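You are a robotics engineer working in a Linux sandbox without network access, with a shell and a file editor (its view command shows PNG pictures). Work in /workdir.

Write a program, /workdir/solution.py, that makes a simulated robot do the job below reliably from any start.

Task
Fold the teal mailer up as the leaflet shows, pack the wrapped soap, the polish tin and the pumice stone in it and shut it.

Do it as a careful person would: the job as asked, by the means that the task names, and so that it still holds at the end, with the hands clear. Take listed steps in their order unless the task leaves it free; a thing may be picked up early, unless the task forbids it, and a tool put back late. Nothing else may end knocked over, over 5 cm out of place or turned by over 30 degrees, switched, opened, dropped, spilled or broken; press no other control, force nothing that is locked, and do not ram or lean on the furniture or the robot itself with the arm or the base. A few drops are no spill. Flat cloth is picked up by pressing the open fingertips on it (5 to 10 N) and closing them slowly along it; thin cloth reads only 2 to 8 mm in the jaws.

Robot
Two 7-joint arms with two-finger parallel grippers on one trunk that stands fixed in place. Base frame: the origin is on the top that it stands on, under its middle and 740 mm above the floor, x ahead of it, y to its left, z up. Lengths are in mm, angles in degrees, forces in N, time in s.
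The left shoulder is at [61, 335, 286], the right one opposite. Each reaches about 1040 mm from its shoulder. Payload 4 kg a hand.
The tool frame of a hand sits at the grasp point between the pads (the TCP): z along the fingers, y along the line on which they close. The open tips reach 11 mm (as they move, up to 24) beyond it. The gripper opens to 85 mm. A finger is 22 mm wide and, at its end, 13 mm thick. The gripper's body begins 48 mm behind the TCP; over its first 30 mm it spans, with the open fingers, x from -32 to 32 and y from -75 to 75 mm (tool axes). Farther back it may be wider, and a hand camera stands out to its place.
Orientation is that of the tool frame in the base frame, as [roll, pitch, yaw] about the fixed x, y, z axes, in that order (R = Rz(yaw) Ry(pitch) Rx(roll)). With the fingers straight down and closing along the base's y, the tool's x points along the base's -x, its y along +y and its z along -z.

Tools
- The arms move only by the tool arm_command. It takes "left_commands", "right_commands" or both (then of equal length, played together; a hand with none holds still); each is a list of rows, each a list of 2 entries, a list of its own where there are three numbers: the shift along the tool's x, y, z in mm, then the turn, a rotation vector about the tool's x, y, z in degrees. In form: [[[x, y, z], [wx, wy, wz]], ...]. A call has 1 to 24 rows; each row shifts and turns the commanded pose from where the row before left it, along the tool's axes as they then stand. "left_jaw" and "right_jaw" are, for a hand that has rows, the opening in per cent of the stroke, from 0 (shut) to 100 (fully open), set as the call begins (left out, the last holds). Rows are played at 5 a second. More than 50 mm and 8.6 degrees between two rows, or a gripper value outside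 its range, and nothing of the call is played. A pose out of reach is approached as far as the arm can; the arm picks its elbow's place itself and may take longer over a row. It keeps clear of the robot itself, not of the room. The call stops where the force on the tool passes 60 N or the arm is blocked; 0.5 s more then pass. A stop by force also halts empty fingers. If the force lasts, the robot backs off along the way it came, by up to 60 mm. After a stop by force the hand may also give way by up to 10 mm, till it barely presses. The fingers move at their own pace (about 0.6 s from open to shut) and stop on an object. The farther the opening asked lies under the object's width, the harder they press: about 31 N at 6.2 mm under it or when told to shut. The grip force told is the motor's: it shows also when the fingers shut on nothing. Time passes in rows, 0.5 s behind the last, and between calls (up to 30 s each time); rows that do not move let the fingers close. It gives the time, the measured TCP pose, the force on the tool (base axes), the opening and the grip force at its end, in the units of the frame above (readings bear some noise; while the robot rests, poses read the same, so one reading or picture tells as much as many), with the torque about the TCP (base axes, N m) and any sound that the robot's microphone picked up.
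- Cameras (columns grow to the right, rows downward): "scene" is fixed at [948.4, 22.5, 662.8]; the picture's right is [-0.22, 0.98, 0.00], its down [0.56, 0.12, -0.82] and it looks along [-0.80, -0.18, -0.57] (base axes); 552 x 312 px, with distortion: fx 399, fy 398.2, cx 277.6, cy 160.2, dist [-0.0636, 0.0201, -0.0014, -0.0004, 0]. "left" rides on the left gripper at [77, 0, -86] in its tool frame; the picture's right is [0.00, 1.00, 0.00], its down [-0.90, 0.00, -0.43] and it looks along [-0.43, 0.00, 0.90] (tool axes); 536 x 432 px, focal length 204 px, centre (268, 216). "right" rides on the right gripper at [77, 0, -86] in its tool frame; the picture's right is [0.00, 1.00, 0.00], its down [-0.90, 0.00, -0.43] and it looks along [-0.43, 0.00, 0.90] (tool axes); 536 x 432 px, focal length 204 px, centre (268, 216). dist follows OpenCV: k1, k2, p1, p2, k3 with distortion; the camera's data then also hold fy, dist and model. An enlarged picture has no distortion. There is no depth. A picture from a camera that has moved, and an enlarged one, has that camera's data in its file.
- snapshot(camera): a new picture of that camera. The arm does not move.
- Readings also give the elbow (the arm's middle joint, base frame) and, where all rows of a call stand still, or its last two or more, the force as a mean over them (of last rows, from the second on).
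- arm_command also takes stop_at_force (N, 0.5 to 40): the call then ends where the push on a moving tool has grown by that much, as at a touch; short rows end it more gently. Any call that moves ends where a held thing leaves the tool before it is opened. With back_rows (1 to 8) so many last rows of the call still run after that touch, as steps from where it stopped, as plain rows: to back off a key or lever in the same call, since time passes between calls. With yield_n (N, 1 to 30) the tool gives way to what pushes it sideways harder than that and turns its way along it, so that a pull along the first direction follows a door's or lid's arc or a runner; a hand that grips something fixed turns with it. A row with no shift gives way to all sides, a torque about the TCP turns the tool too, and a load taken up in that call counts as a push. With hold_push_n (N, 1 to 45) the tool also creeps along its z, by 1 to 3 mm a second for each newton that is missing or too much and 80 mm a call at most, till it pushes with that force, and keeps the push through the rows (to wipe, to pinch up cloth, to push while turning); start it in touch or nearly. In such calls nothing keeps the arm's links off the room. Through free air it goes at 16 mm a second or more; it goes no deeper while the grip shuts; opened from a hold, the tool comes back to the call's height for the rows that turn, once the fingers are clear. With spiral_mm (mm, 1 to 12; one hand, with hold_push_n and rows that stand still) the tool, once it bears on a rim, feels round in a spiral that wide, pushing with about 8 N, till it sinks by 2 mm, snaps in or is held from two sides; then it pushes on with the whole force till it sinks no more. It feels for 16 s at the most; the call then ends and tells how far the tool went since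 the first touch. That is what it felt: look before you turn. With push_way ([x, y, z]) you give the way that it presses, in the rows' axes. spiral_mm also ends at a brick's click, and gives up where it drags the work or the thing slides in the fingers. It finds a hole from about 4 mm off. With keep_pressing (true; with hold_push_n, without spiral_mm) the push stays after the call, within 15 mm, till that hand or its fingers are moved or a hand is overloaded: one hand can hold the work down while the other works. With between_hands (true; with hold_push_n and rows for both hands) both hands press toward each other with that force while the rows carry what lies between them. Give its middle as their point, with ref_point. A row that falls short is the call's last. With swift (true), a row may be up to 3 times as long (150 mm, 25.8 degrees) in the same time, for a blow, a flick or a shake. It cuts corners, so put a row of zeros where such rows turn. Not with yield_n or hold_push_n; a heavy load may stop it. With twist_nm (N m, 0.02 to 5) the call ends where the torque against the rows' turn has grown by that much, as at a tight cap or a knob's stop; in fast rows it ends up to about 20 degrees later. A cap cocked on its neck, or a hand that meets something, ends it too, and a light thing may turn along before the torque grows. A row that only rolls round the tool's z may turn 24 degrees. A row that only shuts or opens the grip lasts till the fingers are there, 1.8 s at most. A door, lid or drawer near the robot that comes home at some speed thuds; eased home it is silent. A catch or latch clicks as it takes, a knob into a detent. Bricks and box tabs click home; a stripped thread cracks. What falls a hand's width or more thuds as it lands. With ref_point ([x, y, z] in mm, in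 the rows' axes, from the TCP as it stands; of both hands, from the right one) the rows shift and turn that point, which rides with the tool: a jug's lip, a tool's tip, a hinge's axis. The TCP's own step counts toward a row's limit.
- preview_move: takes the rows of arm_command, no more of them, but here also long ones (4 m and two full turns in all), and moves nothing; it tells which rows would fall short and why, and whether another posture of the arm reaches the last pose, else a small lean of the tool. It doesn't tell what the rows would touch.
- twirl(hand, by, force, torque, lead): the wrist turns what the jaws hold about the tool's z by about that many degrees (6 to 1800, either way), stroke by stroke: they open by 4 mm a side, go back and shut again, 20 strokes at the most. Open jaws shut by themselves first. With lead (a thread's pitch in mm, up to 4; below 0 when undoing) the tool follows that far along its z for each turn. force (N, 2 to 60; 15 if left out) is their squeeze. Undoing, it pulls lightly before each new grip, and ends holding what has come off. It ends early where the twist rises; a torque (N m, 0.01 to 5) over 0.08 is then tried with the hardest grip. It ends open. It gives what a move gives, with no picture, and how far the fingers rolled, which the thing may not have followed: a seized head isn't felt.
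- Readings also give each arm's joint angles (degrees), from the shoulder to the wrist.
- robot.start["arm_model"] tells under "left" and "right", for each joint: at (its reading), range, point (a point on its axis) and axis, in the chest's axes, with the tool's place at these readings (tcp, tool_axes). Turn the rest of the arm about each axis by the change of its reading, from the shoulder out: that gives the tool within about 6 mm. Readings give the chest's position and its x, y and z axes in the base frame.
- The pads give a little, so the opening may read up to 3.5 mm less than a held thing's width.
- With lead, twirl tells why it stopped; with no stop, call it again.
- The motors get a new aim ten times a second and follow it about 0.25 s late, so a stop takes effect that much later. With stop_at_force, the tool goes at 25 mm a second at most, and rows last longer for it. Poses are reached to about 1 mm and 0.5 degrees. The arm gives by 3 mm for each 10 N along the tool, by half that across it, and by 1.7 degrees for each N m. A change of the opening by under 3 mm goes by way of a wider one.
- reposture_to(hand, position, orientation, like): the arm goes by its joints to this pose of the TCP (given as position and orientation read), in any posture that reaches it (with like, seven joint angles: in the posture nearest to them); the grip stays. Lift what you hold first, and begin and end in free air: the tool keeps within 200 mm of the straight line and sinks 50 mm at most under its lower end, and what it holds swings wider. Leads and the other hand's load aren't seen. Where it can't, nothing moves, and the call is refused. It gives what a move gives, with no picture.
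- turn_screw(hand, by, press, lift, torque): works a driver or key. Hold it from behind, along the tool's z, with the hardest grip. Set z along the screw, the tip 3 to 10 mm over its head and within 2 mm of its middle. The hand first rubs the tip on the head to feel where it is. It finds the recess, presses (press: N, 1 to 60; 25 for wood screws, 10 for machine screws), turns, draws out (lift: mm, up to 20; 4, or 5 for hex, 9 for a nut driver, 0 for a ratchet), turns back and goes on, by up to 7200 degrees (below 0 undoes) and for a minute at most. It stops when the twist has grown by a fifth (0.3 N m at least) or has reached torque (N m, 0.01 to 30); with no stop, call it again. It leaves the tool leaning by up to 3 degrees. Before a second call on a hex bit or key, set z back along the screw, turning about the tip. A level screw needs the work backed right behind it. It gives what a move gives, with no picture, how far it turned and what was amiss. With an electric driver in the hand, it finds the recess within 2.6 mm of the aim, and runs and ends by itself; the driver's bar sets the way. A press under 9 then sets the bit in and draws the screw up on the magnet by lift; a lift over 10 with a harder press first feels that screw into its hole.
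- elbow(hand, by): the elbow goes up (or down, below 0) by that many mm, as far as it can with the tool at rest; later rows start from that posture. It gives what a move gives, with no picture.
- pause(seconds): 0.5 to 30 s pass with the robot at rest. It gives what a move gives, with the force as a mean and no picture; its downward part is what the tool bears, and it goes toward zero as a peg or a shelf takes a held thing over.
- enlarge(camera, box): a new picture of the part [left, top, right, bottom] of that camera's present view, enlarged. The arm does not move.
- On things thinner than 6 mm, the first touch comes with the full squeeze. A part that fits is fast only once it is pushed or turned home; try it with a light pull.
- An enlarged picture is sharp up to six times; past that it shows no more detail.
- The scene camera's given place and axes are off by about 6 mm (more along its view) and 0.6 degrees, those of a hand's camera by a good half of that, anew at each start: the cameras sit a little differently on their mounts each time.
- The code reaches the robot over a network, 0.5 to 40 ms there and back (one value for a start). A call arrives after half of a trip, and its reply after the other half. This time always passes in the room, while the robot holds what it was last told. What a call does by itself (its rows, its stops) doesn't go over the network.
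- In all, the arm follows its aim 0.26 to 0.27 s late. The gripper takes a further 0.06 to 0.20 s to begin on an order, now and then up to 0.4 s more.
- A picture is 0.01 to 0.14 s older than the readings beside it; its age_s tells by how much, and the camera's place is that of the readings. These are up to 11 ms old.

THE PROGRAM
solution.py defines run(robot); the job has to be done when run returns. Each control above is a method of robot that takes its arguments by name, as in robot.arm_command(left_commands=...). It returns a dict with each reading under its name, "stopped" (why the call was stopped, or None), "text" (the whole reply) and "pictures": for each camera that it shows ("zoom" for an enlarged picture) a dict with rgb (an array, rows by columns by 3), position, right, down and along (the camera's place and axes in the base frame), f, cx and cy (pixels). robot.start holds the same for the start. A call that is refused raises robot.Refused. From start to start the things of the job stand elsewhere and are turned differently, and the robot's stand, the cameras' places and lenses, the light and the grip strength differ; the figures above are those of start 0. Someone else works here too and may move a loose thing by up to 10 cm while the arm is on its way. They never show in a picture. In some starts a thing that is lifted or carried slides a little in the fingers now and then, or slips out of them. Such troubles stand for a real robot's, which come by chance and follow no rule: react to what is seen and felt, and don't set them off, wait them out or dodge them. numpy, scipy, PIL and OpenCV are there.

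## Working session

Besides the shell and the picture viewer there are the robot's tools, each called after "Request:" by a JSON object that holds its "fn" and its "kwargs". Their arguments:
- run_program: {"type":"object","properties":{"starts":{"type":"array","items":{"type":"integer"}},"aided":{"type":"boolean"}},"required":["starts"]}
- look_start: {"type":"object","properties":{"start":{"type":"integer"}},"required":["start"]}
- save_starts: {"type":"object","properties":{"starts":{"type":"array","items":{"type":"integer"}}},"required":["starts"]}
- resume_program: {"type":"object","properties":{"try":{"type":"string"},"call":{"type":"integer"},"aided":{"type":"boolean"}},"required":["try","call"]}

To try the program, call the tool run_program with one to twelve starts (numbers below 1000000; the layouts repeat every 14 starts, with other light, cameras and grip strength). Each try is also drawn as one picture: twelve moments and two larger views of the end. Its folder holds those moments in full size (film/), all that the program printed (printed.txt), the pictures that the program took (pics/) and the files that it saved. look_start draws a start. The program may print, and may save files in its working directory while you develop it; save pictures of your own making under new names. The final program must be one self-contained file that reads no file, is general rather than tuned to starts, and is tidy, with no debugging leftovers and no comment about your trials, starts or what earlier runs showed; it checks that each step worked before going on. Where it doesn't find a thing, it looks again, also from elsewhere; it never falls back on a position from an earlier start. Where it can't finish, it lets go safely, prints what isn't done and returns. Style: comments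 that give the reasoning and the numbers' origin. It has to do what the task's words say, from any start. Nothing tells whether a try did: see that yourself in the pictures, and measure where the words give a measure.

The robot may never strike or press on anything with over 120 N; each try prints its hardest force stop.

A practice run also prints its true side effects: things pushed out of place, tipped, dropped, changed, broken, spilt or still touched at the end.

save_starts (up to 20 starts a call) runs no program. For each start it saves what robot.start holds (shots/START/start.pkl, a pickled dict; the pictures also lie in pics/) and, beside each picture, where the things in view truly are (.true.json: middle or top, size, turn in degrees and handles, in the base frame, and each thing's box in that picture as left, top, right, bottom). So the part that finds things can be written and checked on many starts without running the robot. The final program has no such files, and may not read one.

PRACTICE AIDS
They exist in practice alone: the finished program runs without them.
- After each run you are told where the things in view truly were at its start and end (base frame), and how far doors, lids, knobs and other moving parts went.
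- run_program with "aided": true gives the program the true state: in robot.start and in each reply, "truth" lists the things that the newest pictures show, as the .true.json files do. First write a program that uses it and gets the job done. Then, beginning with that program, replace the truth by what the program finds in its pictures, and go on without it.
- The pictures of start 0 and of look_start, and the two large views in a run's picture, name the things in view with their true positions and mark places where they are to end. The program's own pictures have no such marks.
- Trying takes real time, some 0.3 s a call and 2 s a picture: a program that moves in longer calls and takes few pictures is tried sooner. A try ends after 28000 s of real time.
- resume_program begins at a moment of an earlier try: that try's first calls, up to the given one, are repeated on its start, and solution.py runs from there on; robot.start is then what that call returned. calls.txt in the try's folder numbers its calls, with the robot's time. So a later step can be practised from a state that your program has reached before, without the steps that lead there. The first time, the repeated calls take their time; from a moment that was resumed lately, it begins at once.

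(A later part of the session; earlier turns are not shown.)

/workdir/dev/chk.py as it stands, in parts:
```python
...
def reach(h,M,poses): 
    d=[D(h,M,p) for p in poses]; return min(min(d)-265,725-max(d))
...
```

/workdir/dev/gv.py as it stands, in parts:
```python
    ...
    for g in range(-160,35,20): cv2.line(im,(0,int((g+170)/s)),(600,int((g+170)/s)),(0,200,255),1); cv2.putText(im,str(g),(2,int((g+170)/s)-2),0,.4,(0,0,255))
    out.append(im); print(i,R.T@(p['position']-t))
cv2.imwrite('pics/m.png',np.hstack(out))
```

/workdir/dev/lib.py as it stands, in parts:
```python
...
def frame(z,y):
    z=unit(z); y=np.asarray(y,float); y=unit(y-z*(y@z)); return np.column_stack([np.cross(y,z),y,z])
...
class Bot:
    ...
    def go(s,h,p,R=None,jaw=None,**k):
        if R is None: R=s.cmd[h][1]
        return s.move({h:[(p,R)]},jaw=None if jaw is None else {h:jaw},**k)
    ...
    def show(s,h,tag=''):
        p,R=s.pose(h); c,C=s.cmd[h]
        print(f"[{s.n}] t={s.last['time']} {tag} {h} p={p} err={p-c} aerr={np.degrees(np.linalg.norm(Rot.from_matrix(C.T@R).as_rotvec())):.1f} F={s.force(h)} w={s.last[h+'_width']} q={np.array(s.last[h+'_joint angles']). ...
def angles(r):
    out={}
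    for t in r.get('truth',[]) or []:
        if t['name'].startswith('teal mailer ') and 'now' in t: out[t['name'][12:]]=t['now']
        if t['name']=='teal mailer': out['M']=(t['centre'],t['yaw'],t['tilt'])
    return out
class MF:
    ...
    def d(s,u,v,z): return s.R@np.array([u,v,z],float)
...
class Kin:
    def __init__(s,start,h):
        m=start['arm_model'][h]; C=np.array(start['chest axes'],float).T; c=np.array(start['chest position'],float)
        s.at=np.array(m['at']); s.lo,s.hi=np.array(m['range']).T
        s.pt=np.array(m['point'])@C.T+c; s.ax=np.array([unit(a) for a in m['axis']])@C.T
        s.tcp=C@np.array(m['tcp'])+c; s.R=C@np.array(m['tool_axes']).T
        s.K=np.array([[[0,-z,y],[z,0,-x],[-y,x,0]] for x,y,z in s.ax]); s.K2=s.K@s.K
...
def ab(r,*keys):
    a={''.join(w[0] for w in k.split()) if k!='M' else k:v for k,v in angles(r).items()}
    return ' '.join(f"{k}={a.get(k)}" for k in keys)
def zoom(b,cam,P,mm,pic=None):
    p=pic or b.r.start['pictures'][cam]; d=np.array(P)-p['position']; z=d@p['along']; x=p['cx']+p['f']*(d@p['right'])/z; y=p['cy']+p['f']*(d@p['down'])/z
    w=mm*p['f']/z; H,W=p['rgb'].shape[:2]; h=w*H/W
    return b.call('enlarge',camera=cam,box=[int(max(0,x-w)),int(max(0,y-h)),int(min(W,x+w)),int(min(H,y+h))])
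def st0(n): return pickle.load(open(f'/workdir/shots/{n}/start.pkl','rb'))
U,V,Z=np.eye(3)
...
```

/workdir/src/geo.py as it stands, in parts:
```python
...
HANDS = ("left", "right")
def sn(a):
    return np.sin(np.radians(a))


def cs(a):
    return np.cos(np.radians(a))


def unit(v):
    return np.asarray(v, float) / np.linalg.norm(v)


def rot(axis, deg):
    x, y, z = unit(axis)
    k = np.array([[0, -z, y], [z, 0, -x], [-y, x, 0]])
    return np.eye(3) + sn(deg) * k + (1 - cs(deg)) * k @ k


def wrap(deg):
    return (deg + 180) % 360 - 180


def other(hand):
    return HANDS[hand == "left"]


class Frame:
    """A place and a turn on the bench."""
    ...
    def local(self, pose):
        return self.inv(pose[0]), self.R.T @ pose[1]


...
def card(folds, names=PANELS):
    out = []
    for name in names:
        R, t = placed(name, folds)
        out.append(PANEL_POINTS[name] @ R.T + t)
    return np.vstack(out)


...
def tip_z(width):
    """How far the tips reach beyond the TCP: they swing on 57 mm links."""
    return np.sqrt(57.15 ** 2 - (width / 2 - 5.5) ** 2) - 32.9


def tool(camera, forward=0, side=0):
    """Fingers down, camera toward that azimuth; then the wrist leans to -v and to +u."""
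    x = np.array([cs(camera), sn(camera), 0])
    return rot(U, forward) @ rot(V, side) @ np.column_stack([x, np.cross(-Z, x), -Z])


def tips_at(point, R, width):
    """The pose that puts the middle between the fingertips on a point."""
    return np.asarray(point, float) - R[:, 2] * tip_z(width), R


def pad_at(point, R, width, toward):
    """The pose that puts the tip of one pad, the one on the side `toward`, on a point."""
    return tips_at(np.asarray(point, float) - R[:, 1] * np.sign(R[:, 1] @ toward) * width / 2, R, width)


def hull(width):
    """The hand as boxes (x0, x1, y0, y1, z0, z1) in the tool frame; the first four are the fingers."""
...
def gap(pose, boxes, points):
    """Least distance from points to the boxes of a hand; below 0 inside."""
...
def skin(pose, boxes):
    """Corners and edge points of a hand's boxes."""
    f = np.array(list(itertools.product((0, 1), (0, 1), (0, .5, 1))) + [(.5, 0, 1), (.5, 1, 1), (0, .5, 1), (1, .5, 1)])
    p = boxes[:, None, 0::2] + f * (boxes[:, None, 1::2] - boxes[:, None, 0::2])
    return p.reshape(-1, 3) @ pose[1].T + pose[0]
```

```bash
cd /workdir; cat > src/rig.py <<'E'


# ------------------------------------------------------------------ the arms
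class Failed(Exception):
    """A step did not work."""


class Arm:
    """Kinematics of one arm, from the model that the robot gives."""
    UPPER, FORE, HAND = 421, 314, 310  # shoulder to elbow to wrist to TCP

    def __init__(self, start, hand):
        model = start["arm_model"][hand]
        axes, chest = np.array(start["chest axes"], float).T, np.array(start["chest position"], float)
        self.at = np.array(model["at"], float)
        self.low, self.high = np.array(model["range"], float).T
        self.points = np.array(model["point"]) @ axes.T + chest
        self.axes = np.array(model["axis"]) @ axes.T
        self.tcp, self.tool = axes @ model["tcp"] + chest, axes @ np.array(model["tool_axes"]).T
        self.foot = np.array([*self.points[0][:2], 0])
        self.shoulder = self.foot + Z * self.points[1][2]

    def forward(self, q):
        R, t, points, axes = np.eye(3), np.zeros(3), [], []
        for point, axis, turn in zip(self.points, self.axes, q - self.at):
            points.append(R @ point + t)
            axes.append(R @ axis)
            R = R @ rot(axis, turn)
            t = points[-1] - R @ point
        return R @ self.tcp + t, R @ self.tool, np.array(points), np.array(axes)

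    def posture(self, pose):
        """Joint angles that reach a pose with the elbow high and the joints clear of their stops."""
        elbow = self.joints(pose)[0]

        def error(q):
            p, R, points, _ = self.forward(q)
            turn = Rotation.from_matrix(R.T @ pose[1]).as_rotvec()
            return np.r_[p - pose[0], 300 * turn, 0.03 * (points[3] - elbow), 0.02 * q]

        seeds = [[q1, 30, 0, 100, 0, 50, q7] for q1 in (-60, 60) for q7 in (-120, 0, 120)]
        fits = [optimize.least_squares(error, q, bounds=(self.low + 3, self.high - 3), max_nfev=40) for q in seeds]
        return min(fits, key=lambda fit: fit.cost).x

    def joints(self, pose):
        """Elbow and wrist for a pose, with the elbow at its highest."""
        wrist = pose[0] - self.HAND * pose[1][:, 2]
        span = np.linalg.norm(wrist - self.shoulder)
        ahead = (wrist - self.shoulder) / span
        along = min(self.UPPER, (self.UPPER ** 2 - self.FORE ** 2 + span ** 2) / (2 * span))
        return self.shoulder + along * ahead + np.sqrt(self.UPPER ** 2 - along ** 2) * unit(Z - ahead * ahead[2]), wrist

    def links(self, pose):
        """Points along the middle of the arm, from the shoulder to the gripper's body."""
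        chain = [self.shoulder, *self.joints(pose), pose[0] - 150 * pose[1][:, 2]]
        return np.vstack([np.linspace(a, b, n) for a, b, n in zip(chain, chain[1:], (9, 8, 4))])

    def slack(self, pose):
        """How far a pose is from the arm's limits, in mm or half degrees; below 0 out of reach.

        The elbow's stop keeps the wrist 245 mm from the shoulder, the wrist bends by 117 degrees, and
        the last joint has its stop where the camera points to the inside of that bend."""
        elbow, wrist = self.joints(pose)
        span = np.linalg.norm(wrist - self.shoulder)
        fore = unit(wrist - elbow) @ pose[1]
        bend = np.degrees(np.arccos(np.clip(fore[2], -1, 1)))
        back = (self.shoulder - wrist) * (1, 1, 0) @ pose[1] / span
        inside = -fore[:2] + 0.15 * back[:2]
        roll = abs(np.degrees(np.arctan2(inside[1], inside[0])))
        return min(span - 258, 722 - span, 2 * (110 - bend), roll - 15)


def between(start, path, mm, deg):
    """Poses along a path, no more than so many mm and degrees apart."""
    (p, R), out = start, []
    for q, Q in path:
        turn = Rotation.from_matrix(R.T @ Q).as_rotvec()
        n = max(1, int(np.ceil(max(np.linalg.norm(q - p) / mm, np.degrees(np.linalg.norm(turn)) / deg) - 1e-6)))
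        out += [(p + (q - p) * i / n, R @ Rotation.from_rotvec(turn * i / n).as_matrix()) for i in range(1, n + 1)]
        p, R = q, Q
    return out


def as_rows(start, poses):
    return [[(R.T @ (q - p)).tolist(), Rotation.from_matrix(R.T @ Q).as_rotvec(degrees=True).tolist()]
            for (p, R), (q, Q) in zip([start] + poses, poses)]


def shifted(pose, by):
    return pose[0] + by, pose[1]


class Rig:
    """The robot, driven by poses in the base frame."""

    def __init__(self, robot):
        self.robot, self.now = robot, robot.start
        self.arms = {hand: Arm(robot.start, hand) for hand in HANDS}
        self.aim = {hand: self.pose(hand) for hand in HANDS}
        self.heard = ""

    def pose(self, hand):
        turn = Rotation.from_euler("xyz", self.now[hand + "_orientation"], degrees=True)
        return np.array(self.now[hand + "_position"], float), turn.as_matrix()

    def force(self, hand):
        return np.array(self.now[hand + "_ft_force"], float)

    def width(self, hand):
        return self.now[hand + "_width"]

    def call(self, name, **arguments):
        self.now = getattr(self.robot, name)(**arguments)
        self.heard += self.now["text"]
        return self.now

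    def move(self, paths, mm=45, deg=8, jaws=None, **options):
        """Follows a path with one hand or both; `jaws` are openings in mm. False if it was stopped."""
        poses = {hand: between(self.aim[hand], path, mm, deg) for hand, path in paths.items()}
        count = max(map(len, poses.values()))
        poses = {hand: p + p[-1:] * (count - len(p)) for hand, p in poses.items()}
        jaws = {hand + "_jaw": float(np.clip(width / 0.85, 0, 100)) for hand, width in (jaws or {}).items()}
        for first in range(0, count, 24):
            part = {hand: p[first:first + 24] for hand, p in poses.items()}
            rows = {hand + "_commands": as_rows(self.aim[hand], p) for hand, p in part.items()}
            stopped = self.call("arm_command", **rows, **jaws, **options)["stopped"]
            self.aim.update({hand: p[-1] for hand, p in part.items()})
            if stopped or "fell short" in self.now["text"] or "out of reach" in self.now["text"]:
                print("   ", stopped or self.now["text"][:300])
                self.aim = {hand: self.pose(hand) for hand in HANDS}
                if stopped and "held thing" in stopped:
                    # Spread fingers that come off the card read like a grip that lets go.
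                    row = first + int(stopped.split("row ")[1].split()[0]) - 1
                    return self.move({hand: p[row:] for hand, p in poses.items()}, mm, deg, **options)
                return False
            jaws = {}
        return True

    def shift(self, hand, by, **options):
        return self.move({hand: [shifted(self.aim[hand], by)]}, **options)

    def jaws(self, hand, width, rows=3):
        return self.move({hand: [self.aim[hand]] * rows}, jaws={hand: width})

    def preview(self, hand, path):
        poses = between(self.aim[hand], path, 1000, 170)
        return self.robot.preview_move(**{hand + "_commands": as_rows(self.aim[hand], poses)})
E
cat > dev/dbg.py <<'E'

import pickle
np.set_printoptions(precision=1, suppress=True, linewidth=200)
def st0(n): return pickle.load(open(f'/workdir/shots/{n}/start.pkl','rb'))
def truth(r,name):
    for t in r.get('truth') or []:
        if t['name']==name: return t
def true_frame(r):
    t=truth(r,'teal mailer'); return t and Frame(*t['centre'][:2],t['yaw'])
def ab(r,*keys):
    a={''.join(w[0] for w in t['name'][12:].split()):t['now'] for t in r.get('truth') or [] if t['name'].startswith('teal mailer ') and 'now' in t}
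    t=truth(r,'teal mailer')
    return (f"M={t['centre']},{t['yaw']},{t['tilt']} " if t else '')+' '.join(f"{k}={a.get(k)}" for k in keys)
def patch(robot,n):
    s=st0(n)
    for k in('arm_model','chest axes','chest position','pictures'):
        if not robot.start.get(k): robot.start[k]=s[k]
def zoom(robot,P,mm,cam='scene'):
    p=robot.start['pictures'][cam]; d=np.array(P)-p['position']; z=d@p['along']; x=p['cx']+p['f']*(d@p['right'])/z; y=p['cy']+p['f']*(d@p['down'])/z
    w=mm*p['f']/z; H,W=p['rgb'].shape[:2]; h=w*H/W
    return robot.enlarge(camera=cam,box=[int(max(0,x-w)),int(max(0,y-h)),int(min(W,x+w)),int(min(H,y+h))])
def swivel(g,h):
    a=g.arms[h]; e,w=a.joints(g.pose(h)); return round(float(np.linalg.norm(e-np.array(g.now[h+'_elbow']))))
def show(g,h,tag=''):
    print(tag,h,g.pose(h)[0],'err',g.pose(h)[0]-g.aim[h][0],'q',np.array(g.now[h+'_joint angles']).round(),'elbow off',swivel(g,h),'slack',round(g.arms[h].slack(g.pose(h))))
E
cat > dev/t8.py <<'E'
def run(robot):
    g=Rig(robot); h='left'; show(g,h); print(g.arms[h].shoulder,g.arms['right'].shoulder)
    p=g.aim[h][0]
    r=g.preview(h,[(p,tool(120)),(p,tool(60))]); print({k:v for k,v in r.items() if k!='truth'})
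    r=g.preview(h,[(p,tool(240)),(p,tool(300))]); print({k:v for k,v in r.items() if k!='truth'})
    r=g.preview(h,[(np.array([150,300,100.]),tool(240))]); print({k:v for k,v in r.items() if k!='truth'})
    r=g.call('elbow',hand=h,by=300); print(r['text'][:400]); show(g,h)
    g.move({h:[(p,tool(270)),(np.array([330,50,150.]),tool(0))]}); show(g,h,'a')
    g.move({h:[(np.array([330,50,150.]),rot(U,-30)@rot(V,20)@tool(0))]}); show(g,h,'b')
    g.move({h:[(np.array([400,200,250.]),tool(0))]}); show(g,h,'c')
    g.move({h:[(np.array([200,300,250.]),tool(0))]}); show(g,h,'d'); print(g.now['text'])
    g.move({h:[(np.array([400,300,300.]),tool(0))]}); show(g,h,'e')
    h='right'
    for x,y in((300,0),(200,0),(140,0),(110,0),(90,0)):
        print(x,g.preview(h,[(np.array([376,0,260.]),tool(270)),(np.array([376,0,260.]),tool(0)),(np.array([376,0,100.]),tool(0)),(np.array([x,y,60.]),tool(0))])['text'])
E
./mk src/geo.py src/rig.py dev/dbg.py dev/t8.py
```

```text
built
```

Request:
{"fn": "run_program", "kwargs": {"starts": [3], "aided": true}}

```text
start 3: the program ran to its end; ended at 15 s after 14 calls; force stops 0; side effects: none; picture: runs/021_start3/film.png
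truly, at the start (base frame, mm): teal mailer middle [266.0, -64.0, 2.0], turned 79.0 degrees; wrapped soap middle [292.0, 239.0, 9.0], turned -12.0 degrees; teal mailer inside top [263.0, -63.0, 3.0], turned 79.0 degrees; polish tin middle [206.0, 323.0, 9.0], turned -16.0 degrees; pumice stone middle [157.0, 201.0, 9.0], turned 19.0 degrees; teal mailer right front ear middle [375.0, 42.0, 2.0], turned to -0.0 degrees (shut 90.0, open 0.0); teal mailer front wall middle [352.0, -81.0, 2.0], turned to -0.0 degrees (shut 90.0, open 0.0); teal mailer right outer wall middle [292.0, 67.0, 2.0], turned to 0.0 degrees (shut 90.0, open 0.0); teal mailer right wall top middle [299.0, 100.0, 2.0], turned to 0.0 degrees (shut 90.0, open 0.0); teal mailer right inner wall middle [306.0, 133.0, 2.0], turned to 0.0 degrees (shut 90.0, open 0.0); teal mailer right back ear middle [207.0, 75.0, 2.0], turned to 0.0 degrees (shut 90.0, open 0.0); teal mailer back wall middle [181.0, -47.0, 2.0], turned to -0.0 degrees (shut 90.0, open 0.0); teal mailer left front ear middle [326.0, -203.0, 2.0], turned to -0.0 degrees (shut 90.0, open 0.0); terminal cap middle [295.0, 395.0, 13.0], turned 90.0 degrees; teal mailer left outer wall middle [240.0, -196.0, 2.0], turned to -0.0 degrees (shut 90.0, open 0.0); terminal cap middle [295.0, 450.0, 13.0], turned 90.0 degrees
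truly, at the end (base frame, mm): teal mailer middle [266.0, -64.0, 2.0], turned 79.0 degrees; wrapped soap middle [292.0, 239.0, 9.0], turned -12.0 degrees; teal mailer inside top [263.0, -63.0, 3.0], turned 79.0 degrees; polish tin middle [206.0, 323.0, 9.0], turned -16.0 degrees; pumice stone middle [157.0, 201.0, 9.0], turned 19.0 degrees; teal mailer right front ear middle [375.0, 42.0, 2.0], turned to -0.0 degrees (shut 90.0, open 0.0); teal mailer front wall middle [352.0, -81.0, 2.0], turned to -0.0 degrees (shut 90.0, open 0.0); teal mailer right outer wall middle [292.0, 67.0, 2.0], turned to 0.0 degrees (shut 90.0, open 0.0); teal mailer right wall top middle [299.0, 100.0, 2.0], turned to 0.0 degrees (shut 90.0, open 0.0); teal mailer right inner wall middle [306.0, 133.0, 2.0], turned to 0.0 degrees (shut 90.0, open 0.0); teal mailer right back ear middle [207.0, 75.0, 2.0], turned to 0.0 degrees (shut 90.0, open 0.0); teal mailer back wall middle [181.0, -47.0, 2.0], turned to -0.0 degrees (shut 90.0, open 0.0); terminal cap middle [295.0, 395.0, 13.0], turned 90.0 degrees; teal mailer left front ear middle [326.0, -203.0, 2.0], turned to -0.0 degrees (shut 90.0, open 0.0); terminal cap middle [295.0, 450.0, 13.0], turned 90.0 degrees; teal mailer left outer wall middle [240.0, -196.0, 2.0], turned to -0.0 degrees (shut 90.0, open 0.0)
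truly, parts that move: teal mailer right front ear turns from 90 (shut) to 0 (open) degrees: -0 at the start, -0 to -0 on the way, -0 at the end; teal mailer front wall turns from 90 (shut) to 0 (open) degrees: -0 at the start, -0 to -0 on the way, -0 at the end; teal mailer right outer wall turns from 90 (shut) to 0 (open) degrees: 0 at the start, 0 to 0 on the way, 0 at the end; teal mailer right wall top turns from 90 (shut) to 0 (open) degrees: 0 at the start, 0 to 0 on the way, 0 at the end; teal mailer right inner wall turns from 90 (shut) to 0 (open) degrees: 0 at the start, 0 to 0 on the way, 0 at the end; teal mailer right back ear turns from 90 (shut) to 0 (open) degrees: 0 at the start, 0 to 0 on the way, 0 at the end; teal mailer back wall turns from 90 (shut) to 0 (open) degrees: -0 at the start, -0 to -0 on the way, -0 at the end; teal mailer left front ear turns from 90 (shut) to 0 (open) degrees: -0 at the start, -0 to -0 on the way, -0 at the end
-13
    time: 7.4
left_position: [348.3, 101.8, 183.3]
left_orientation: [176.9, -1.2, -13.3]
left_ft_force: [2.1, 13.5, 7.1]
left_moment: [-2.06, 0.0, 0.43]
left_width: 85.1
left_grasp_force: 0.0
left_joint angles: [38.5, 15.4, 2.9, 113.9, -4.2, 48.6, -19.7]
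left_elbow: [149.7, 265.2, 690.4]
left hand out 
a left [348.3 101.8 183.3] err [0. 0. 0.] q [ 38.  15.   3. 114.  -4.  49. -20.] elbow off 2 slack 123
b left [324.2  49.3 143.5] err [-5.8 -0.7 -6.5] q [ 16.  30.  -8. 113. -36.  53.   9.] elbow off 29 slack 110
c left [399.  191.3 250.2] err [-1.  -8.7  0.2] q [ 29.  12.   6. 103.   1.  66. -23.] elbow off 1 slack 88
d left [200.  295.9 258.7] err [ 0.  -4.1  8.7] q [ 28. -20.   6. 131.   5.  70. -23.] elbow off 26 slack 62
time: 12.8
left_position: [200.0, 295.9, 258.7]
left_orientation: [-176.9, 0.5, -1.1]
left_ft_force: [-0.6, 0.0, 0.0]
left_moment: [-0.03, 0.02, -0.01]
left_width: 85.1
left_grasp_force: 0.1
left_joint angles: [28.1, -20.0, 5.7, 131.2, 4.9, 70.4, -23.4]
left_elbow: [-62.5, 400.6, 683.7]
right_position: [376.3, 0.0, 260.6]
right_orientation: [180.0, 0.0, 180.0]
right_ft_force: [-0.5, -0.3, -0.1]
right_moment: [0.0, -0.05, -0.01]
right_width: 85.0
right_grasp_force: 0.0
right_joint angles: [44.3, 22.5, -2.6, 86.9, 1.1, 70.5, 133.0]
right_elbow: [178.7, -222.4, 675.3]
left joints allow a turn about the tool's z of: [100.0, -240.0]
chest position: [-0.1, -0.2, 285.7]
chest axes: [[1.0, 0.0, 0.0], [0.0, 1.0, 0.0], [0.0, 0.0, 1.0]]
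e left [401.1 288.7 306.5] err [  1.1 -11.3   6.5] q [ 23.   6.  15. 100.   2.  74.  -7.] elbow off 6 slack 71
300 right hand would fall short: row 2, 3, 4 (row 2: joint 6, 7 at its end (1 is at the shoulder); short by 1.0 mm and 79.0 degrees; another posture of the arm reaches the last pose)
200 right hand would fall short: row 2, 3, 4 (row 2: joint 6, 7 at its end (1 is at the shoulder); short by 1.0 mm and 79.0 degrees; another posture of the arm reaches the last pose)
140 right hand would fall short: row 2, 3, 4 (row 2: joint 6, 7 at its end (1 is at the shoulder); short by 1.0 mm and 79.0 degrees; another posture of the arm reaches the last pose)
110 right hand would fall short: row 2, 3, 4 (row 2: joint 6, 7 at its end (1 is at the shoulder); short by 1.0 mm and 79.0 degrees; another posture of the arm reaches the last pose)
90 right hand would fall short: row 2, 3, 4 (row 2: joint 6, 7 at its end (1 is at the shoulder); short by 1.0 mm and 79.0 degrees; another posture of the arm reaches the last pose)
```

```bash
cd /workdir; head -c 3800 runs/021_start3/printed.txt
```

```text
 left [422.5 342.4 330.1] err [0. 0. 0.] q [-58.  33. -92.  93.  33.  89. 145.] elbow off 210 slack -13
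[ 60.  329.8 285.7] [  59.8 -330.2  285.7]
{'stopped': None, 'text': 'left hand would fall short: row 2 (row 2: joint 6, 7 at its end (1 is at the shoulder); short by 1.0 mm and 58.0 degrees; another posture of the arm reaches the last pose)', 'left hand would fall short': 'row 2 (row 2: joint 6, 7 at its end (1 is at the shoulder); short by 1.0 mm and 58.0 degrees; another posture of the arm reaches the last pose)', 'pictures': {}}
{'stopped': None, 'text': 'every row is in reach', 'every row is in reach': '', 'pictures': {}}
{'stopped': None, 'text': 'left hand would fall short: row 1 (row 1: joint 4 at its end (1 is at the shoulder); short by 84.0 mm and 15.0 degrees; no clear posture reaches the last pose from here)', 'left hand would fall short': 'row 1 (row 1: joint 4 at its end (1 is at the shoulder); short by 84.0 mm and 15.0 degrees; no clear posture reaches the last pose from here)', 'pictures': {}}
time: 2.2
left_position: [422.5, 342.4, 330.1]
left_orientation: [180.0, 0.1, 180.0]
left_ft_force: [0.8, 0.5, -0.5]
left_moment: [-0.02, 0.01, -0.01]
left_width: 85.1
left_grasp_force: 0.2
left_joint angles: [-44.4, 12.8, -52.2, 93.0, 10.3, 79.2, 170.9]
left_elbow: [117.4, 397.2, 694.3]
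left hand out of reach, approached as far as the arm can: row 1
right_position: [376.2, 0.1, 260.5]
right_orien
 left [422.5 342.4 330.1] err [0. 0. 0.] q [-44.  13. -52.  93.  10.  79. 171.] elbow off 66 slack -13
    time: 7.4
left_position: [348.3, 101.8, 183.3]
left_orientation: [176.9, -1.2, -13.3]
left_ft_force: [2.1, 13.5, 7.1]
left_moment: [-2.06, 0.0, 0.43]
left_width: 85.1
left_grasp_force: 0.0
left_joint angles: [38.5, 15.4, 2.9, 113.9, -4.2, 48.6, -19.7]
left_elbow: [149.7, 265.2, 690.4]
left hand out 
a left [348.3 101.8 183.3] err [0. 0. 0.] q [ 38.  15.   3. 114.  -4.  49. -20.] elbow off 2 slack 123
b left [324.2  49.3 143.5] err [-5.8 -0.7 -6.5] q [ 16.  30.  -8. 113. -36.  53.   9.] elbow off 29 slack 110
c left [399.  191.3 250.2] err [-1.  -8.7  0.2] q [ 29.  12.   6. 103.   1.  66. -23.] elbow off 1 slack 88
d left [200.  295.9 258.7] err [ 0.  -4.1  8.7] q [ 28. -20.   6. 131.   5.  70. -23.] elbow off 26 slack 62
time: 12.8
left_position: [200.0, 295.9, 258.7]
left_orientation: [-176.9, 0.5, -1.1]
left_ft_force: [-0.6, 0.0, 0.0]
left_moment: [-0.03, 0.02, -0.01]
left_width: 85.1
left_grasp_force: 0.1
left_joint angles: [28.1, -20.0, 5.7, 131.2, 4.9, 70.4, -23.4]
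left_elbow: [-62.5, 400.6, 683.7]
right_position: [376.3, 0.0, 260.6]
right_orientation: [180.0, 0.0, 180.0]
right_ft_force: [-0.5, -0.3, -0.1]
right_moment: [0.0, -0.05, -0.01]
right_width: 85.0
right_grasp_force: 0.0
right_joint angles: [44.3, 22.5, -2.6, 86.9, 1.1, 70.5, 133.0]
right_elbow: [178.7, -222.4, 675.3]
left joints allow a turn about the tool's z of: [100.0, -240.0]
chest position: [-0.1, -0.2, 285.7]
chest axes: [[1.0, 0.0, 0.0], [0.0, 1.0, 0.0], [0.0, 0.0, 1.0]]
e left [401.1 288.7 306.5] err [  1.1 -11.3   6.5] q [ 23.   6.  15. 100.   2.  74.  -7.] elbow off 6 slack 71
300 right hand would fall short: row 2, 3, 4 (row 2: joint 6, 7 at its end (1 is at the shoulder); short by 1.0 mm and 79.0 degrees; another posture of the arm reaches the last pose)
200 right hand would fall short: row 2, 3, 4 (row 2: joint 6, 7 at its end (1 is at the shoulder); short by 1.0 mm and 79.0 degrees; another posture of the arm reaches the last pose)
140 right hand would fall short: row 2, 3, 4 (row 2: joint 6, 7 at its end (1 is at the shoulder); short by 1.0 mm and 79.0 degrees; another posture of the arm reaches the last pose)
110 right hand would fall short: row 2, 3, 4 (row 2: joint 6, 7 at its end (1 is at the shoulder); short by 1.0 mm and 79.0 degrees; anoth
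```

```bash
cd /workdir
python3 - <<'E'
s=open('/workdir/src/rig.py').read()
s=s.replace('''            if stopped or "fell short" in self.now["text"] or "out of reach" in self.now["text"]:
                print("   ", stopped or self.now["text"][:300])
''','''            if stopped or "out of reach" in self.now["text"]:
                print("   ", stopped or [line for line in self.now["text"].split("\\n") if "reach" in line])
''')
s=s[:s.index("    def preview(self")]+'''    def reaches(self, hand, path):
        """Asks the robot whether its arm can follow a path from where it is."""
        poses = between(self.aim[hand], path, 1000, 100)
        poses = [poses[i] for i in np.unique(np.linspace(0, len(poses) - 1, 24).round().astype(int))]
        text = self.robot.preview_move(**{hand + "_commands": as_rows(self.aim[hand], poses)})["text"]
        if "fall short" in text:
            print("   ", text)
        return "fall short" not in text

    def settle(self, hand, pose):
        """In free air: takes out what a stop has left between the aim and the real pose."""
        for _ in range(3):
            p, R = self.pose(hand)
            if np.linalg.norm(p - pose[0]) < 2.2 and Rotation.from_matrix(R.T @ pose[1]).magnitude() < np.radians(1.1):
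                self.aim[hand] = self.aim[hand]
                return True
            self.aim[hand] = p, R
            self.move({hand: [pose]})
        return False

    def unwind(self, hand):
        """Turns the hand till its last joint is in the middle of its range, and lifts the elbow."""
        arm, q = self.arms[hand], np.array(self.now[hand + "_joint angles"])
        p, R = self.aim[hand]
        needed = -q[6] * np.sign(arm.forward(q)[3][6][2])
        outward = p - arm.shoulder
        turn = np.degrees(np.arctan2(outward[1], outward[0]) - np.arctan2(R[1, 0], R[0, 0]))
        turn = needed + wrap(turn - needed)
        self.move({hand: [(p, rot(Z, turn * i / 4) @ R) for i in range(1, 5)]})
        self.call("elbow", hand=hand, by=300)
'''
s=s.replace("                self.aim[hand] = self.aim[hand]\n","")
open('/workdir/src/rig.py','w').write(s)
E
cat > src/plan.py <<'E'


# ------------------------------------------------- choosing poses that have room
def column(centre, radius, top, step=16):
    a, z = np.meshgrid(np.arange(0, 360, step * 57 / radius), np.arange(0, top + 1, step))
    return np.column_stack([centre[0] + radius * cs(a.ravel()), centre[1] + radius * sn(a.ravel()), z.ravel()])


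def shortfall(margin, wanted):
    """Cost of a margin: none from `wanted` on, endless below 0."""
    return np.inf if margin < 0 else max(0.0, 1 - margin / wanted) ** 2


def nearest(a, b):
    return float(np.sqrt(((a[:, None] - b) ** 2).sum(2).min()))


class Option:
    """One way to do a step with one hand: its poses (mailer frame), each with the opening and the folds there."""

    def __init__(self, hand, cost, frames, **details):
        self.hand, self.cost, self.frames = hand, cost, frames
        self.__dict__.update(details)


class Space:
    """What stands where, and how the hands get past it."""

    def __init__(self, rig):
        self.rig, self.M, self.folds = rig, None, {}
        plate = np.array(list(itertools.product(range(0, 76, 15), (-28, 0, 28), (55, 90))), float)
        self.robot_points = np.vstack([column((0, 0), 50, 55), column((0, 0), 22, 700, 24), plate]
                                      + [column(arm.foot, 50, 330, 22) for arm in rig.arms.values()])
        self.clutter = np.zeros((0, 3))

    def surroundings(self, hand, pose, width, fingers=False):
        """Cost of a base-frame pose from the arm's limits, the robot's own parts, the bench and what stands on it."""
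        arm, boxes = self.rig.arms[hand], hull(width)
        cost = shortfall(arm.slack(pose), 30)
        if cost < np.inf:
            cost += shortfall(gap(pose, boxes, self.robot_points) - 12, 25)
            cost += shortfall(gap(pose, boxes, self.clutter) - 2, 15)
            cost += shortfall(skin(pose, boxes[0 if fingers else 4:])[:, 2].min() - 4, 10)
            cost += shortfall(np.hypot(*arm.links(pose)[:, :2].T).min() - 85, 40)
        return cost

    def apart(self, hand, pose, width, pose2, width2):
        """Cost of the two arms' nearness; their links are 46 mm in radius."""
        a, b = self.rig.arms[hand].links(pose), self.rig.arms[other(hand)].links(pose2)
        links = min(nearest(a[:-3], b), nearest(a, b[:-3]))
        cost = shortfall(links - 110, 50)
        if cost < np.inf and nearest(np.vstack([a[-4:], pose[0]]), np.vstack([b[-4:], pose2[0]])) < 240:
            hands = min(gap(pose, hull(width), skin(pose2, hull(width2))), gap(pose2, hull(width2), skin(pose, hull(width))))
            cost += shortfall(hands - 6, 20)
        return cost

    def rate(self, option, M, cards=None, give=0):
        """Cost of an option by itself. The card may be pushed aside by `give` mm."""
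        worst = 0
        if min(self.rig.arms[option.hand].slack(M.pose(frame[0])) for frame in option.frames) < 0:
            return np.inf
        for pose, width, folds in option.frames:
            points = card({**self.folds, **folds}) if cards is None else cards
            cost = shortfall(gap(pose, hull(width)[4:], points) - 1.5 + give, 5 + give)
            if cost < np.inf:
                cost += self.surroundings(option.hand, M.pose(pose), width)
            worst = max(worst, cost)
            if worst == np.inf:
                break
        return option.cost + worst

    def ranked(self, options, M, keep=25, **how):
        rated = []
        for option in sorted(options, key=lambda o: o.cost):
            if len(rated) >= keep and option.cost > sorted(c for c, _ in rated)[keep - 1]:
                break
            cost = self.rate(option, M, **how)
            if cost < np.inf:
                rated.append((cost, option))
        return sorted(rated, key=lambda r: r[0])[:keep]

    def best_pair(self, works, holds, M=None, give=0, extra=None):
        """The cheapest working and holding option that go together, as (cost, work, hold)."""
        M, best = M or self.M, (np.inf, None, None)
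        for hand in HANDS:
            mine = self.ranked([o for o in works if o.hand == hand], M, give=give)
            if not mine:
                continue
            swept = np.vstack([card({**self.folds, **folds}) for _, _, folds in mine[0][1].frames])
            theirs = self.ranked([o for o in holds if o.hand != hand], M, keep=60, cards=np.unique(swept.round(), axis=0))
            pairs = [(a + b + (extra(w, h) if extra else 0), w, h) for a, w in mine for b, h in theirs]
            for cost, work, hold in sorted(pairs, key=lambda p: p[0]):
                if cost >= best[0]:
                    break
                held, held_width, _ = hold.frames[0]
                worst = 0
                for pose, width, _ in work.frames[::-1]:
                    worst = max(worst, self.apart(hand, M.pose(pose), width, M.pose(held), held_width))
                    if cost + worst >= best[0]:
                        break
                else:
                    best = cost + worst, work, hold
        return best

    def free(self, hand, path, width, points):
        """Whether a hand gets along a path in free air. Where it starts or ends close to things, it may stay as close."""
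        rig, partner = self.rig, other(hand)
        poses = between(rig.aim[hand], path, 35, 12)
        arm, boxes = rig.arms[hand], hull(width)
        ends = [rig.aim[hand], path[-1]]
        if min(arm.slack(pose) for pose in poses) < min(0, arm.slack(ends[0])):
            return False
        close = [min(15, gap(pose, boxes, points) - 1) for pose in ends]
        for pose in poses:
            away = [np.linalg.norm(pose[0] - end[0]) for end in ends]
            if gap(pose, boxes, points) < min(15, *[c + max(0, a - 100) / 4 for c, a in zip(close, away)]):
                return False
            if np.hypot(*arm.links(pose)[:, :2].T).min() < 80:
                return False
            if self.apart(hand, pose, width, rig.aim[partner], rig.width(partner)) == np.inf:
                return False
        return True

    def ways(self, start, goal):
        """Paths from one pose to another: draw back, cross over at some height, come in."""
        def azimuth(R):
            level = R[:, 0] - R[:, 2] * R[2, 0] / (R[2, 2] - 1)
            return np.degrees(np.arctan2(level[1], level[0]))

        def raised(pose, height, along):
            way = unit(Z - along * (pose[1][:, 2] + Z))
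            return shifted(pose, way * max(0, height - pose[0][2]) / way[2])

        yield [goal]
        first, turn = azimuth(start[1]), wrap(azimuth(goal[1]) - azimuth(start[1]))
        out = self.M.R @ -V if self.M else U
        for ahead, height, back, into in itertools.product((0, 100, 200), (130, 200, 270, 330), (1, 0), (1, 0)):
            a, b = raised(start, height, back), raised(goal, height, into)
            for by in (None, turn, turn - 360 * np.sign(turn)):
                if by is None:
                    middle = [between(a, [b], 1e4, 1e4)[0]] if not ahead else None
                    if middle:
                        yield [a, b, goal]
                    continue
                yield [a] + [(a[0] + (b[0] - a[0]) * t + out * ahead * np.sin(np.pi * t), tool(first + by * t))
                             for t in (0.25, 0.5, 0.75)] + [b, goal]

    def travel(self, hand, goal, width=None, then=()):
        """Takes a hand through free air to a base-frame pose, from which it can follow `then`."""
        rig = self.rig
        points = np.vstack([self.robot_points, self.clutter] + ([self.M.out(card(self.folds))] if self.M else []))
        widest = rig.width(hand) if width is None else width
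        refused = 0
        for path in self.ways(rig.aim[hand], goal):
            if refused < 4 and self.free(hand, path, widest, points):
                if rig.reaches(hand, path + list(then)):
                    rig.move({hand: path}, jaws=None if width is None else {hand: width})
                    if not rig.settle(hand, goal):
                        raise Failed("the arm was held up on its way")
                    return
                refused += 1
        raise Failed(f"the {hand} hand finds no way")

    def make_way(self, hand, poses):
        """Parks a hand, unless it is clear of the base-frame poses that the other one is about to take."""
        rig = self.rig

        def crowding(pose):
            return max(self.apart(hand, pose, 85, p, 85) for p in poses)

        if crowding(rig.aim[hand]) == 0 and rig.aim[hand][0][2] > 100:
            return
        shoulder, spots = rig.arms[hand].shoulder, []
        points = self.M.out(card(self.folds))
        for bearing, far, z in itertools.product(range(-75, 76, 15), (330, 430, 530), (240, 320)):
            pose = shoulder * (1, 1, 0) + (far * cs(bearing), far * sn(bearing), z), tool(bearing)
            cost = self.surroundings(hand, pose, 85) + shortfall(gap(pose, hull(85), points) - 20, 30)
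            if cost < np.inf:
                spots.append((cost + 3 * crowding(pose) + np.linalg.norm(pose[0] - rig.aim[hand][0]) / 1000, pose))
        for cost, pose in sorted(spots, key=lambda s: s[0])[:5]:
            try:
                return self.travel(hand, pose)
            except Failed:
                continue
        raise Failed(f"the {hand} hand finds no place to wait")
E
cat > src/steps.py <<'E'


# ------------------------------------------------------------------ the steps
def arc(angle, radius, behind=1.5):
    """(outward, up) from a crease of a point on the outer face of a panel folded by that angle."""
    return radius * cs(angle) + behind * sn(angle), 1.5 + radius * sn(angle) - behind * cs(angle)


def grid(**choices):
    return [dict(zip(choices, values)) for values in itertools.product(*choices.values())]


class Folder(Space):
    def log(self, hand, tag, *keys):
        g = self.rig
        p, R = self.M.local(g.pose(hand))
        print(tag, hand[0], p + R[:, 2] * tip_z(g.width(hand)), "F", g.force(hand) @ self.M.R, "w", g.width(hand), ab(g.now, *keys))

    def see(self):
        self.M = true_frame(self.rig.now) or self.M

    def poses(self, frames):
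        return [self.M.pose(frame[0]) for frame in frames]

    def run(self, hand, frames, mm=4, deg=3, keys=(), parts=1, **options):
        for part in np.array_split(np.arange(len(frames)), parts):
            self.rig.move({hand: self.poses([frames[i] for i in part])}, mm=mm, deg=deg, **options)
            self.log(hand, f"{frames[part[-1]][2]}", *keys)

    def come(self, option, lead=15):
        """Brings a hand to just before the first pose of an option."""
        poses = self.poses(option.frames)
        before = shifted(poses[0], Z * lead)
        self.travel(option.hand, before, option.frames[0][1], then=poses)

    # ---- holding
    def presses(self):
        return [Option(o["hand"], (o["forward"] + abs(o["side"])) / 100,
                       [(tips_at((o["u"], o["v"], 3), tool(o["camera"], o["forward"], o["side"]), 0), 0, {})], **{"u": o["u"], "o": o})
                for o in grid(hand=HANDS, u=(-80, -45, 45, 80), v=(25, 45), camera=(-90, -45, -135, 0, 180, 90),
                              forward=(0, 15, 30), side=(-30, -15, 0, 15, 30))]

    def press(self, hold, force=30):
        g, hand = self.rig, hold.hand
        self.come(hold, 20)
        pose = self.poses(hold.frames)[0]
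        low = skin(pose, hull(0)[:4])[:, 2].min()
        g.move({hand: [shifted(pose, Z * (3 - low - 6))]}, mm=4)
        g.shift(hand, -Z * (force - g.force(hand)[2]) * 0.33)
        self.log(hand, "press")

    def pinches(self, places=(-60, -30, 0, 30, 60)):
        return [Option(o["hand"], abs(o["side"]) / 100 + (0.3 if abs(o["u"]) < 20 else 0),
                       [(tips_at((o["u"], -56.5, 16 + 11 * abs(sn(o["side"]))), tool(o["camera"], 0, o["side"]), 3), 3, {})], u=o["u"], o=o)
                for o in grid(hand=HANDS, u=places, camera=(0, 180), side=(-40, -30, -15, 0, 15, 30, 40))]

    def pinch(self, hold):
        g, hand = self.rig, hold.hand
        pose = self.poses(hold.frames)[0]
        self.travel(hand, shifted(pose, -pose[1][:, 2] * 60), 35, then=[pose])
        g.move({hand: [pose]}, mm=15)
        g.jaws(hand, 0, 4)
        self.log(hand, "pinch", "fw")

    def let_go(self, hand, width=30):
        g = self.rig
        g.jaws(hand, width, 2)
        g.shift(hand, -g.aim[hand][1][:, 2] * 70, mm=20)

    def carry(self, hand, to):
        g = self.rig
        here = g.aim[hand]
        there = to.pose(self.M.local(here))
        g.move({hand: [shifted(here, 3 * Z), shifted(there, 3 * Z), there]}, mm=12, deg=3)
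        self.M = to
        self.log(hand, "carried", "fw")

    # ---- front wall
    def front_options(self):
        options = []
        for o in grid(hand=HANDS, u=(-70, -35, 35, 70), camera=(0, 180), side=(-15, 0, 15), forward=(4, 25)):
            def frame(angle, radius, o=o):
                out, up = arc(angle, radius)
                R = tool(o["camera"], np.interp(angle, (30, 100), (4, o["forward"])), o["side"])
                up += 11 * abs(sn(o["side"])) - np.interp(angle, (0, 10), (1, 0))
                return pad_at((o["u"], -56.5 - out, up), R, 85, -V), 85, {"front": angle}
            frames = [frame(0, 66)] + [frame(a, np.interp(a, (30, 90, 120), (56, 46, 42))) for a in (0, 15, 30, 50, 70, 90, 110, 130, 150, 172)]
            options.append(Option(o["hand"], abs(o["side"]) / 30 + o["forward"] / 100, frames, u=o["u"], frame=frame, o=o))
        return options

    def fold_front(self):
        g = self.rig
        cost, work, hold = self.best_pair(self.front_options(), self.presses(), extra=lambda w, h: abs(w.u - h.u) / 300)
        print("front", round(cost, 2), work.o, hold.o)
        self.make_way(work.hand, self.poses(hold.frames))
        self.press(hold)
        self.come(work)
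        self.run(work.hand, work.frames[:2], mm=3, keys=["fw"])
        self.run(work.hand, work.frames[2:], parts=4, keys=["fw"])
        self.run(work.hand, [work.frame(a, 42) for a in (150, 125, 100, 75)], mm=8, keys=["fw"])
        g.shift(work.hand, Z * 50)
        g.shift(hold.hand, Z * 25, mm=8)
        self.folds["front"] = 88
        self.log(work.hand, "done", "fw")
E
cat > dev/t9.py <<'E'
def run(robot):
    g=Rig(robot); f=Folder(g); f.see()
    for h in HANDS: g.unwind(h); show(g,h)
    f.fold_front(); f.see()
    for h in HANDS: show(g,h)
E
cat > mk <<'E'
#!/bin/bash
cat src/geo.py src/rig.py src/plan.py dev/dbg.py src/steps.py "$@" > solution.py && python3 -m py_compile solution.py && echo built
E
./mk dev/t9.py
```

```text
built
```

Request:
{"fn": "run_program", "kwargs": {"starts": [3], "aided": true}}

```text
start 3: the program ran to its end; ended at 52 s after 20 calls; force stops 0; side effects: none; picture: runs/022_start3/film.png
truly, at the start (base frame, mm): teal mailer middle [266.0, -64.0, 2.0], turned 79.0 degrees; wrapped soap middle [292.0, 239.0, 9.0], turned -12.0 degrees; teal mailer inside top [263.0, -63.0, 3.0], turned 79.0 degrees; polish tin middle [206.0, 323.0, 9.0], turned -16.0 degrees; pumice stone middle [157.0, 201.0, 9.0], turned 19.0 degrees; teal mailer right front ear middle [375.0, 42.0, 2.0], turned to -0.0 degrees (shut 90.0, open 0.0); teal mailer front wall middle [352.0, -81.0, 2.0], turned to -0.0 degrees (shut 90.0, open 0.0); teal mailer right outer wall middle [292.0, 67.0, 2.0], turned to 0.0 degrees (shut 90.0, open 0.0); teal mailer right wall top middle [299.0, 100.0, 2.0], turned to 0.0 degrees (shut 90.0, open 0.0); teal mailer right inner wall middle [306.0, 133.0, 2.0], turned to 0.0 degrees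 (shut 90.0, open 0.0); teal mailer right back ear middle [207.0, 75.0, 2.0], turned to 0.0 degrees (shut 90.0, open 0.0); teal mailer back wall middle [181.0, -47.0, 2.0], turned to -0.0 degrees (shut 90.0, open 0.0); teal mailer left front ear middle [326.0, -203.0, 2.0], turned to -0.0 degrees (shut 90.0, open 0.0); terminal cap middle [295.0, 395.0, 13.0], turned 90.0 degrees; teal mailer left outer wall middle [240.0, -196.0, 2.0], turned to -0.0 degrees (shut 90.0, open 0.0); terminal cap middle [295.0, 450.0, 13.0], turned 90.0 degrees
truly, at the end (base frame, mm): teal mailer middle [265.0, -65.0, 2.0], turned 78.0 degrees; wrapped soap middle [292.0, 239.0, 9.0], turned -12.0 degrees; teal mailer inside top [261.0, -65.0, 3.0], turned 78.0 degrees; polish tin middle [206.0, 323.0, 9.0], turned -16.0 degrees; pumice stone middle [157.0, 201.0, 9.0], turned 19.0 degrees; teal mailer right back ear middle [208.0, 75.0, 2.0], turned to 0.1 degrees (shut 90.0, open 0.0); teal mailer right outer wall middle [293.0, 65.0, 2.0], turned to 0.1 degrees (shut 90.0, open 0.0); teal mailer back wall middle [180.0, -47.0, 2.0], turned to 0.0 degrees (shut 90.0, open 0.0); teal mailer right wall top middle [301.0, 99.0, 2.0], turned to -0.0 degrees (shut 90.0, open 0.0); teal mailer left outer wall middle [236.0, -196.0, 2.0], turned to 0.0 degrees (shut 90.0, open 0.0); teal mailer left front ear middle [322.0, -206.0, 2.0], turned to -0.0 degrees (shut 90.0, open 0.0); teal mailer right inner wall middle [308.0, 131.0, 2.0], turned to -0.0 degrees (shut 90.0, open 0.0); teal mailer front wall middle [349.0, -84.0, 2.0], turned to 0.3 degrees (shut 90.0, open 0.0); teal mailer right lid wing middle [120.0, 83.0, 2.0], turned to 0.0 degrees (shut 90.0, open 0.0); teal mailer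 right front ear middle [375.0, 38.0, 2.0], turned to 0.0 degrees (shut 90.0, open 0.0); teal mailer left wall top middle [229.0, -229.0, 2.0], turned to -0.0 degrees (shut 90.0, open 0.0)
truly, parts that move: teal mailer right front ear turns from 90 (shut) to 0 (open) degrees: -0 at the start, -0 to -0 on the way, 0 at the end; teal mailer front wall turns from 90 (shut) to 0 (open) degrees: -0 at the start, -0 to 0.3 on the way, 0.3 at the end; teal mailer right outer wall turns from 90 (shut) to 0 (open) degrees: 0 at the start, 0 to 0.1 on the way, 0.1 at the end; teal mailer right wall top turns from 90 (shut) to 0 (open) degrees: 0 at the start, 0 to 0 on the way, -0 at the end; teal mailer right inner wall turns from 90 (shut) to 0 (open) degrees: 0 at the start, 0 to 0 on the way, -0 at the end; teal mailer right back ear turns from 90 (shut) to 0 (open) degrees: 0 at the start, 0 to 0.1 on the way, 0.1 at the end; teal mailer back wall turns from 90 (shut) to 0 (open) degrees: -0 at the start, -0 to 0.1 on the way, 0 at the end; teal mailer left front ear turns from 90 (shut) to 0 (open) degrees: -0 at the start, -0 to -0 on the way, -0 at the end
 left [422.7 342.4 330.1] err [0.2 0.  0. ] q [-39.  12. -45.  93.   8.  79.  -8.] elbow off 51 slack 63
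 right [376.5  -0.  260.6] err [ 0.3 -0.1  0. ] q [ 64.  23.  26.  88. -11.  72.  10.] elbow off 43 slack 78
front 0.68 {'hand': 'right', 'u': -70, 'camera': 180, 'side': 0, 'forward': 4} {'hand': 'left', 'u': 80, 'v': 45, 'camera': -45, 'forward': 0, 'side': 0}
press l [81.1 45.9  2.5] F [ 5.   4.4 26.6] w 0.0 M=[266.0, -64.0, 2.0],79.0,0 
{'front': 0} r [-70.6 -73.5   2. ] F [-1.8 -4.5 -1.1] w 85.3 M=[266.0, -65.0, 2.0],78.0,0 fw=0.3
{'front': 50} r [-70.2 -49.   43.6] F [ 0.2  1.  -0.1] w 85.3 M=[265.0, -65.0, 2.0],78.0,0 fw=0.3
{'front': 90} r [-70.5 -15.1  50.2] F [-0.7  0.3 -0.5] w 85.3 M=[265.0, -65.0, 2.0],78.0,0 fw=0.3
{'front': 130} r [-69.1  12.5  38.2] F [-0.7 -0.2  0.6] w 85.3 M=[265.0, -65.0, 2.0],78.0,0 fw=0.3
{'front': 172} r [-70.1  27.5  12.2] F [-0.3 -0.6 -0.2] w 85.3 M=[265.0, -65.0, 2.0],78.0,0 fw=0.3
{'front': 75} r [-70.2 -27.4  45.1] F [-0.8 -0.1  0. ] w 85.3 M=[265.0, -65.0, 2.0],78.0,0 fw=0.3
done r [-70.4 -26.4  94.7] F [-1.4 -0.6  0.5] w 85.3 M=[265.0, -65.0, 2.0],78.0,0 fw=0.3
 left [236.5  22.6  41.2] err [-0.6 -0.5 -0.4] q [  49.   34.  -14.  123.   19.   25. -113.] elbow off 49 slack 71
 right [ 279.2 -138.3  105.2] err [-0.1 -0.4 -0.1] q [ 83.  29.  61. 130. -40.  46. -94.] elbow off 146 slack 30
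```

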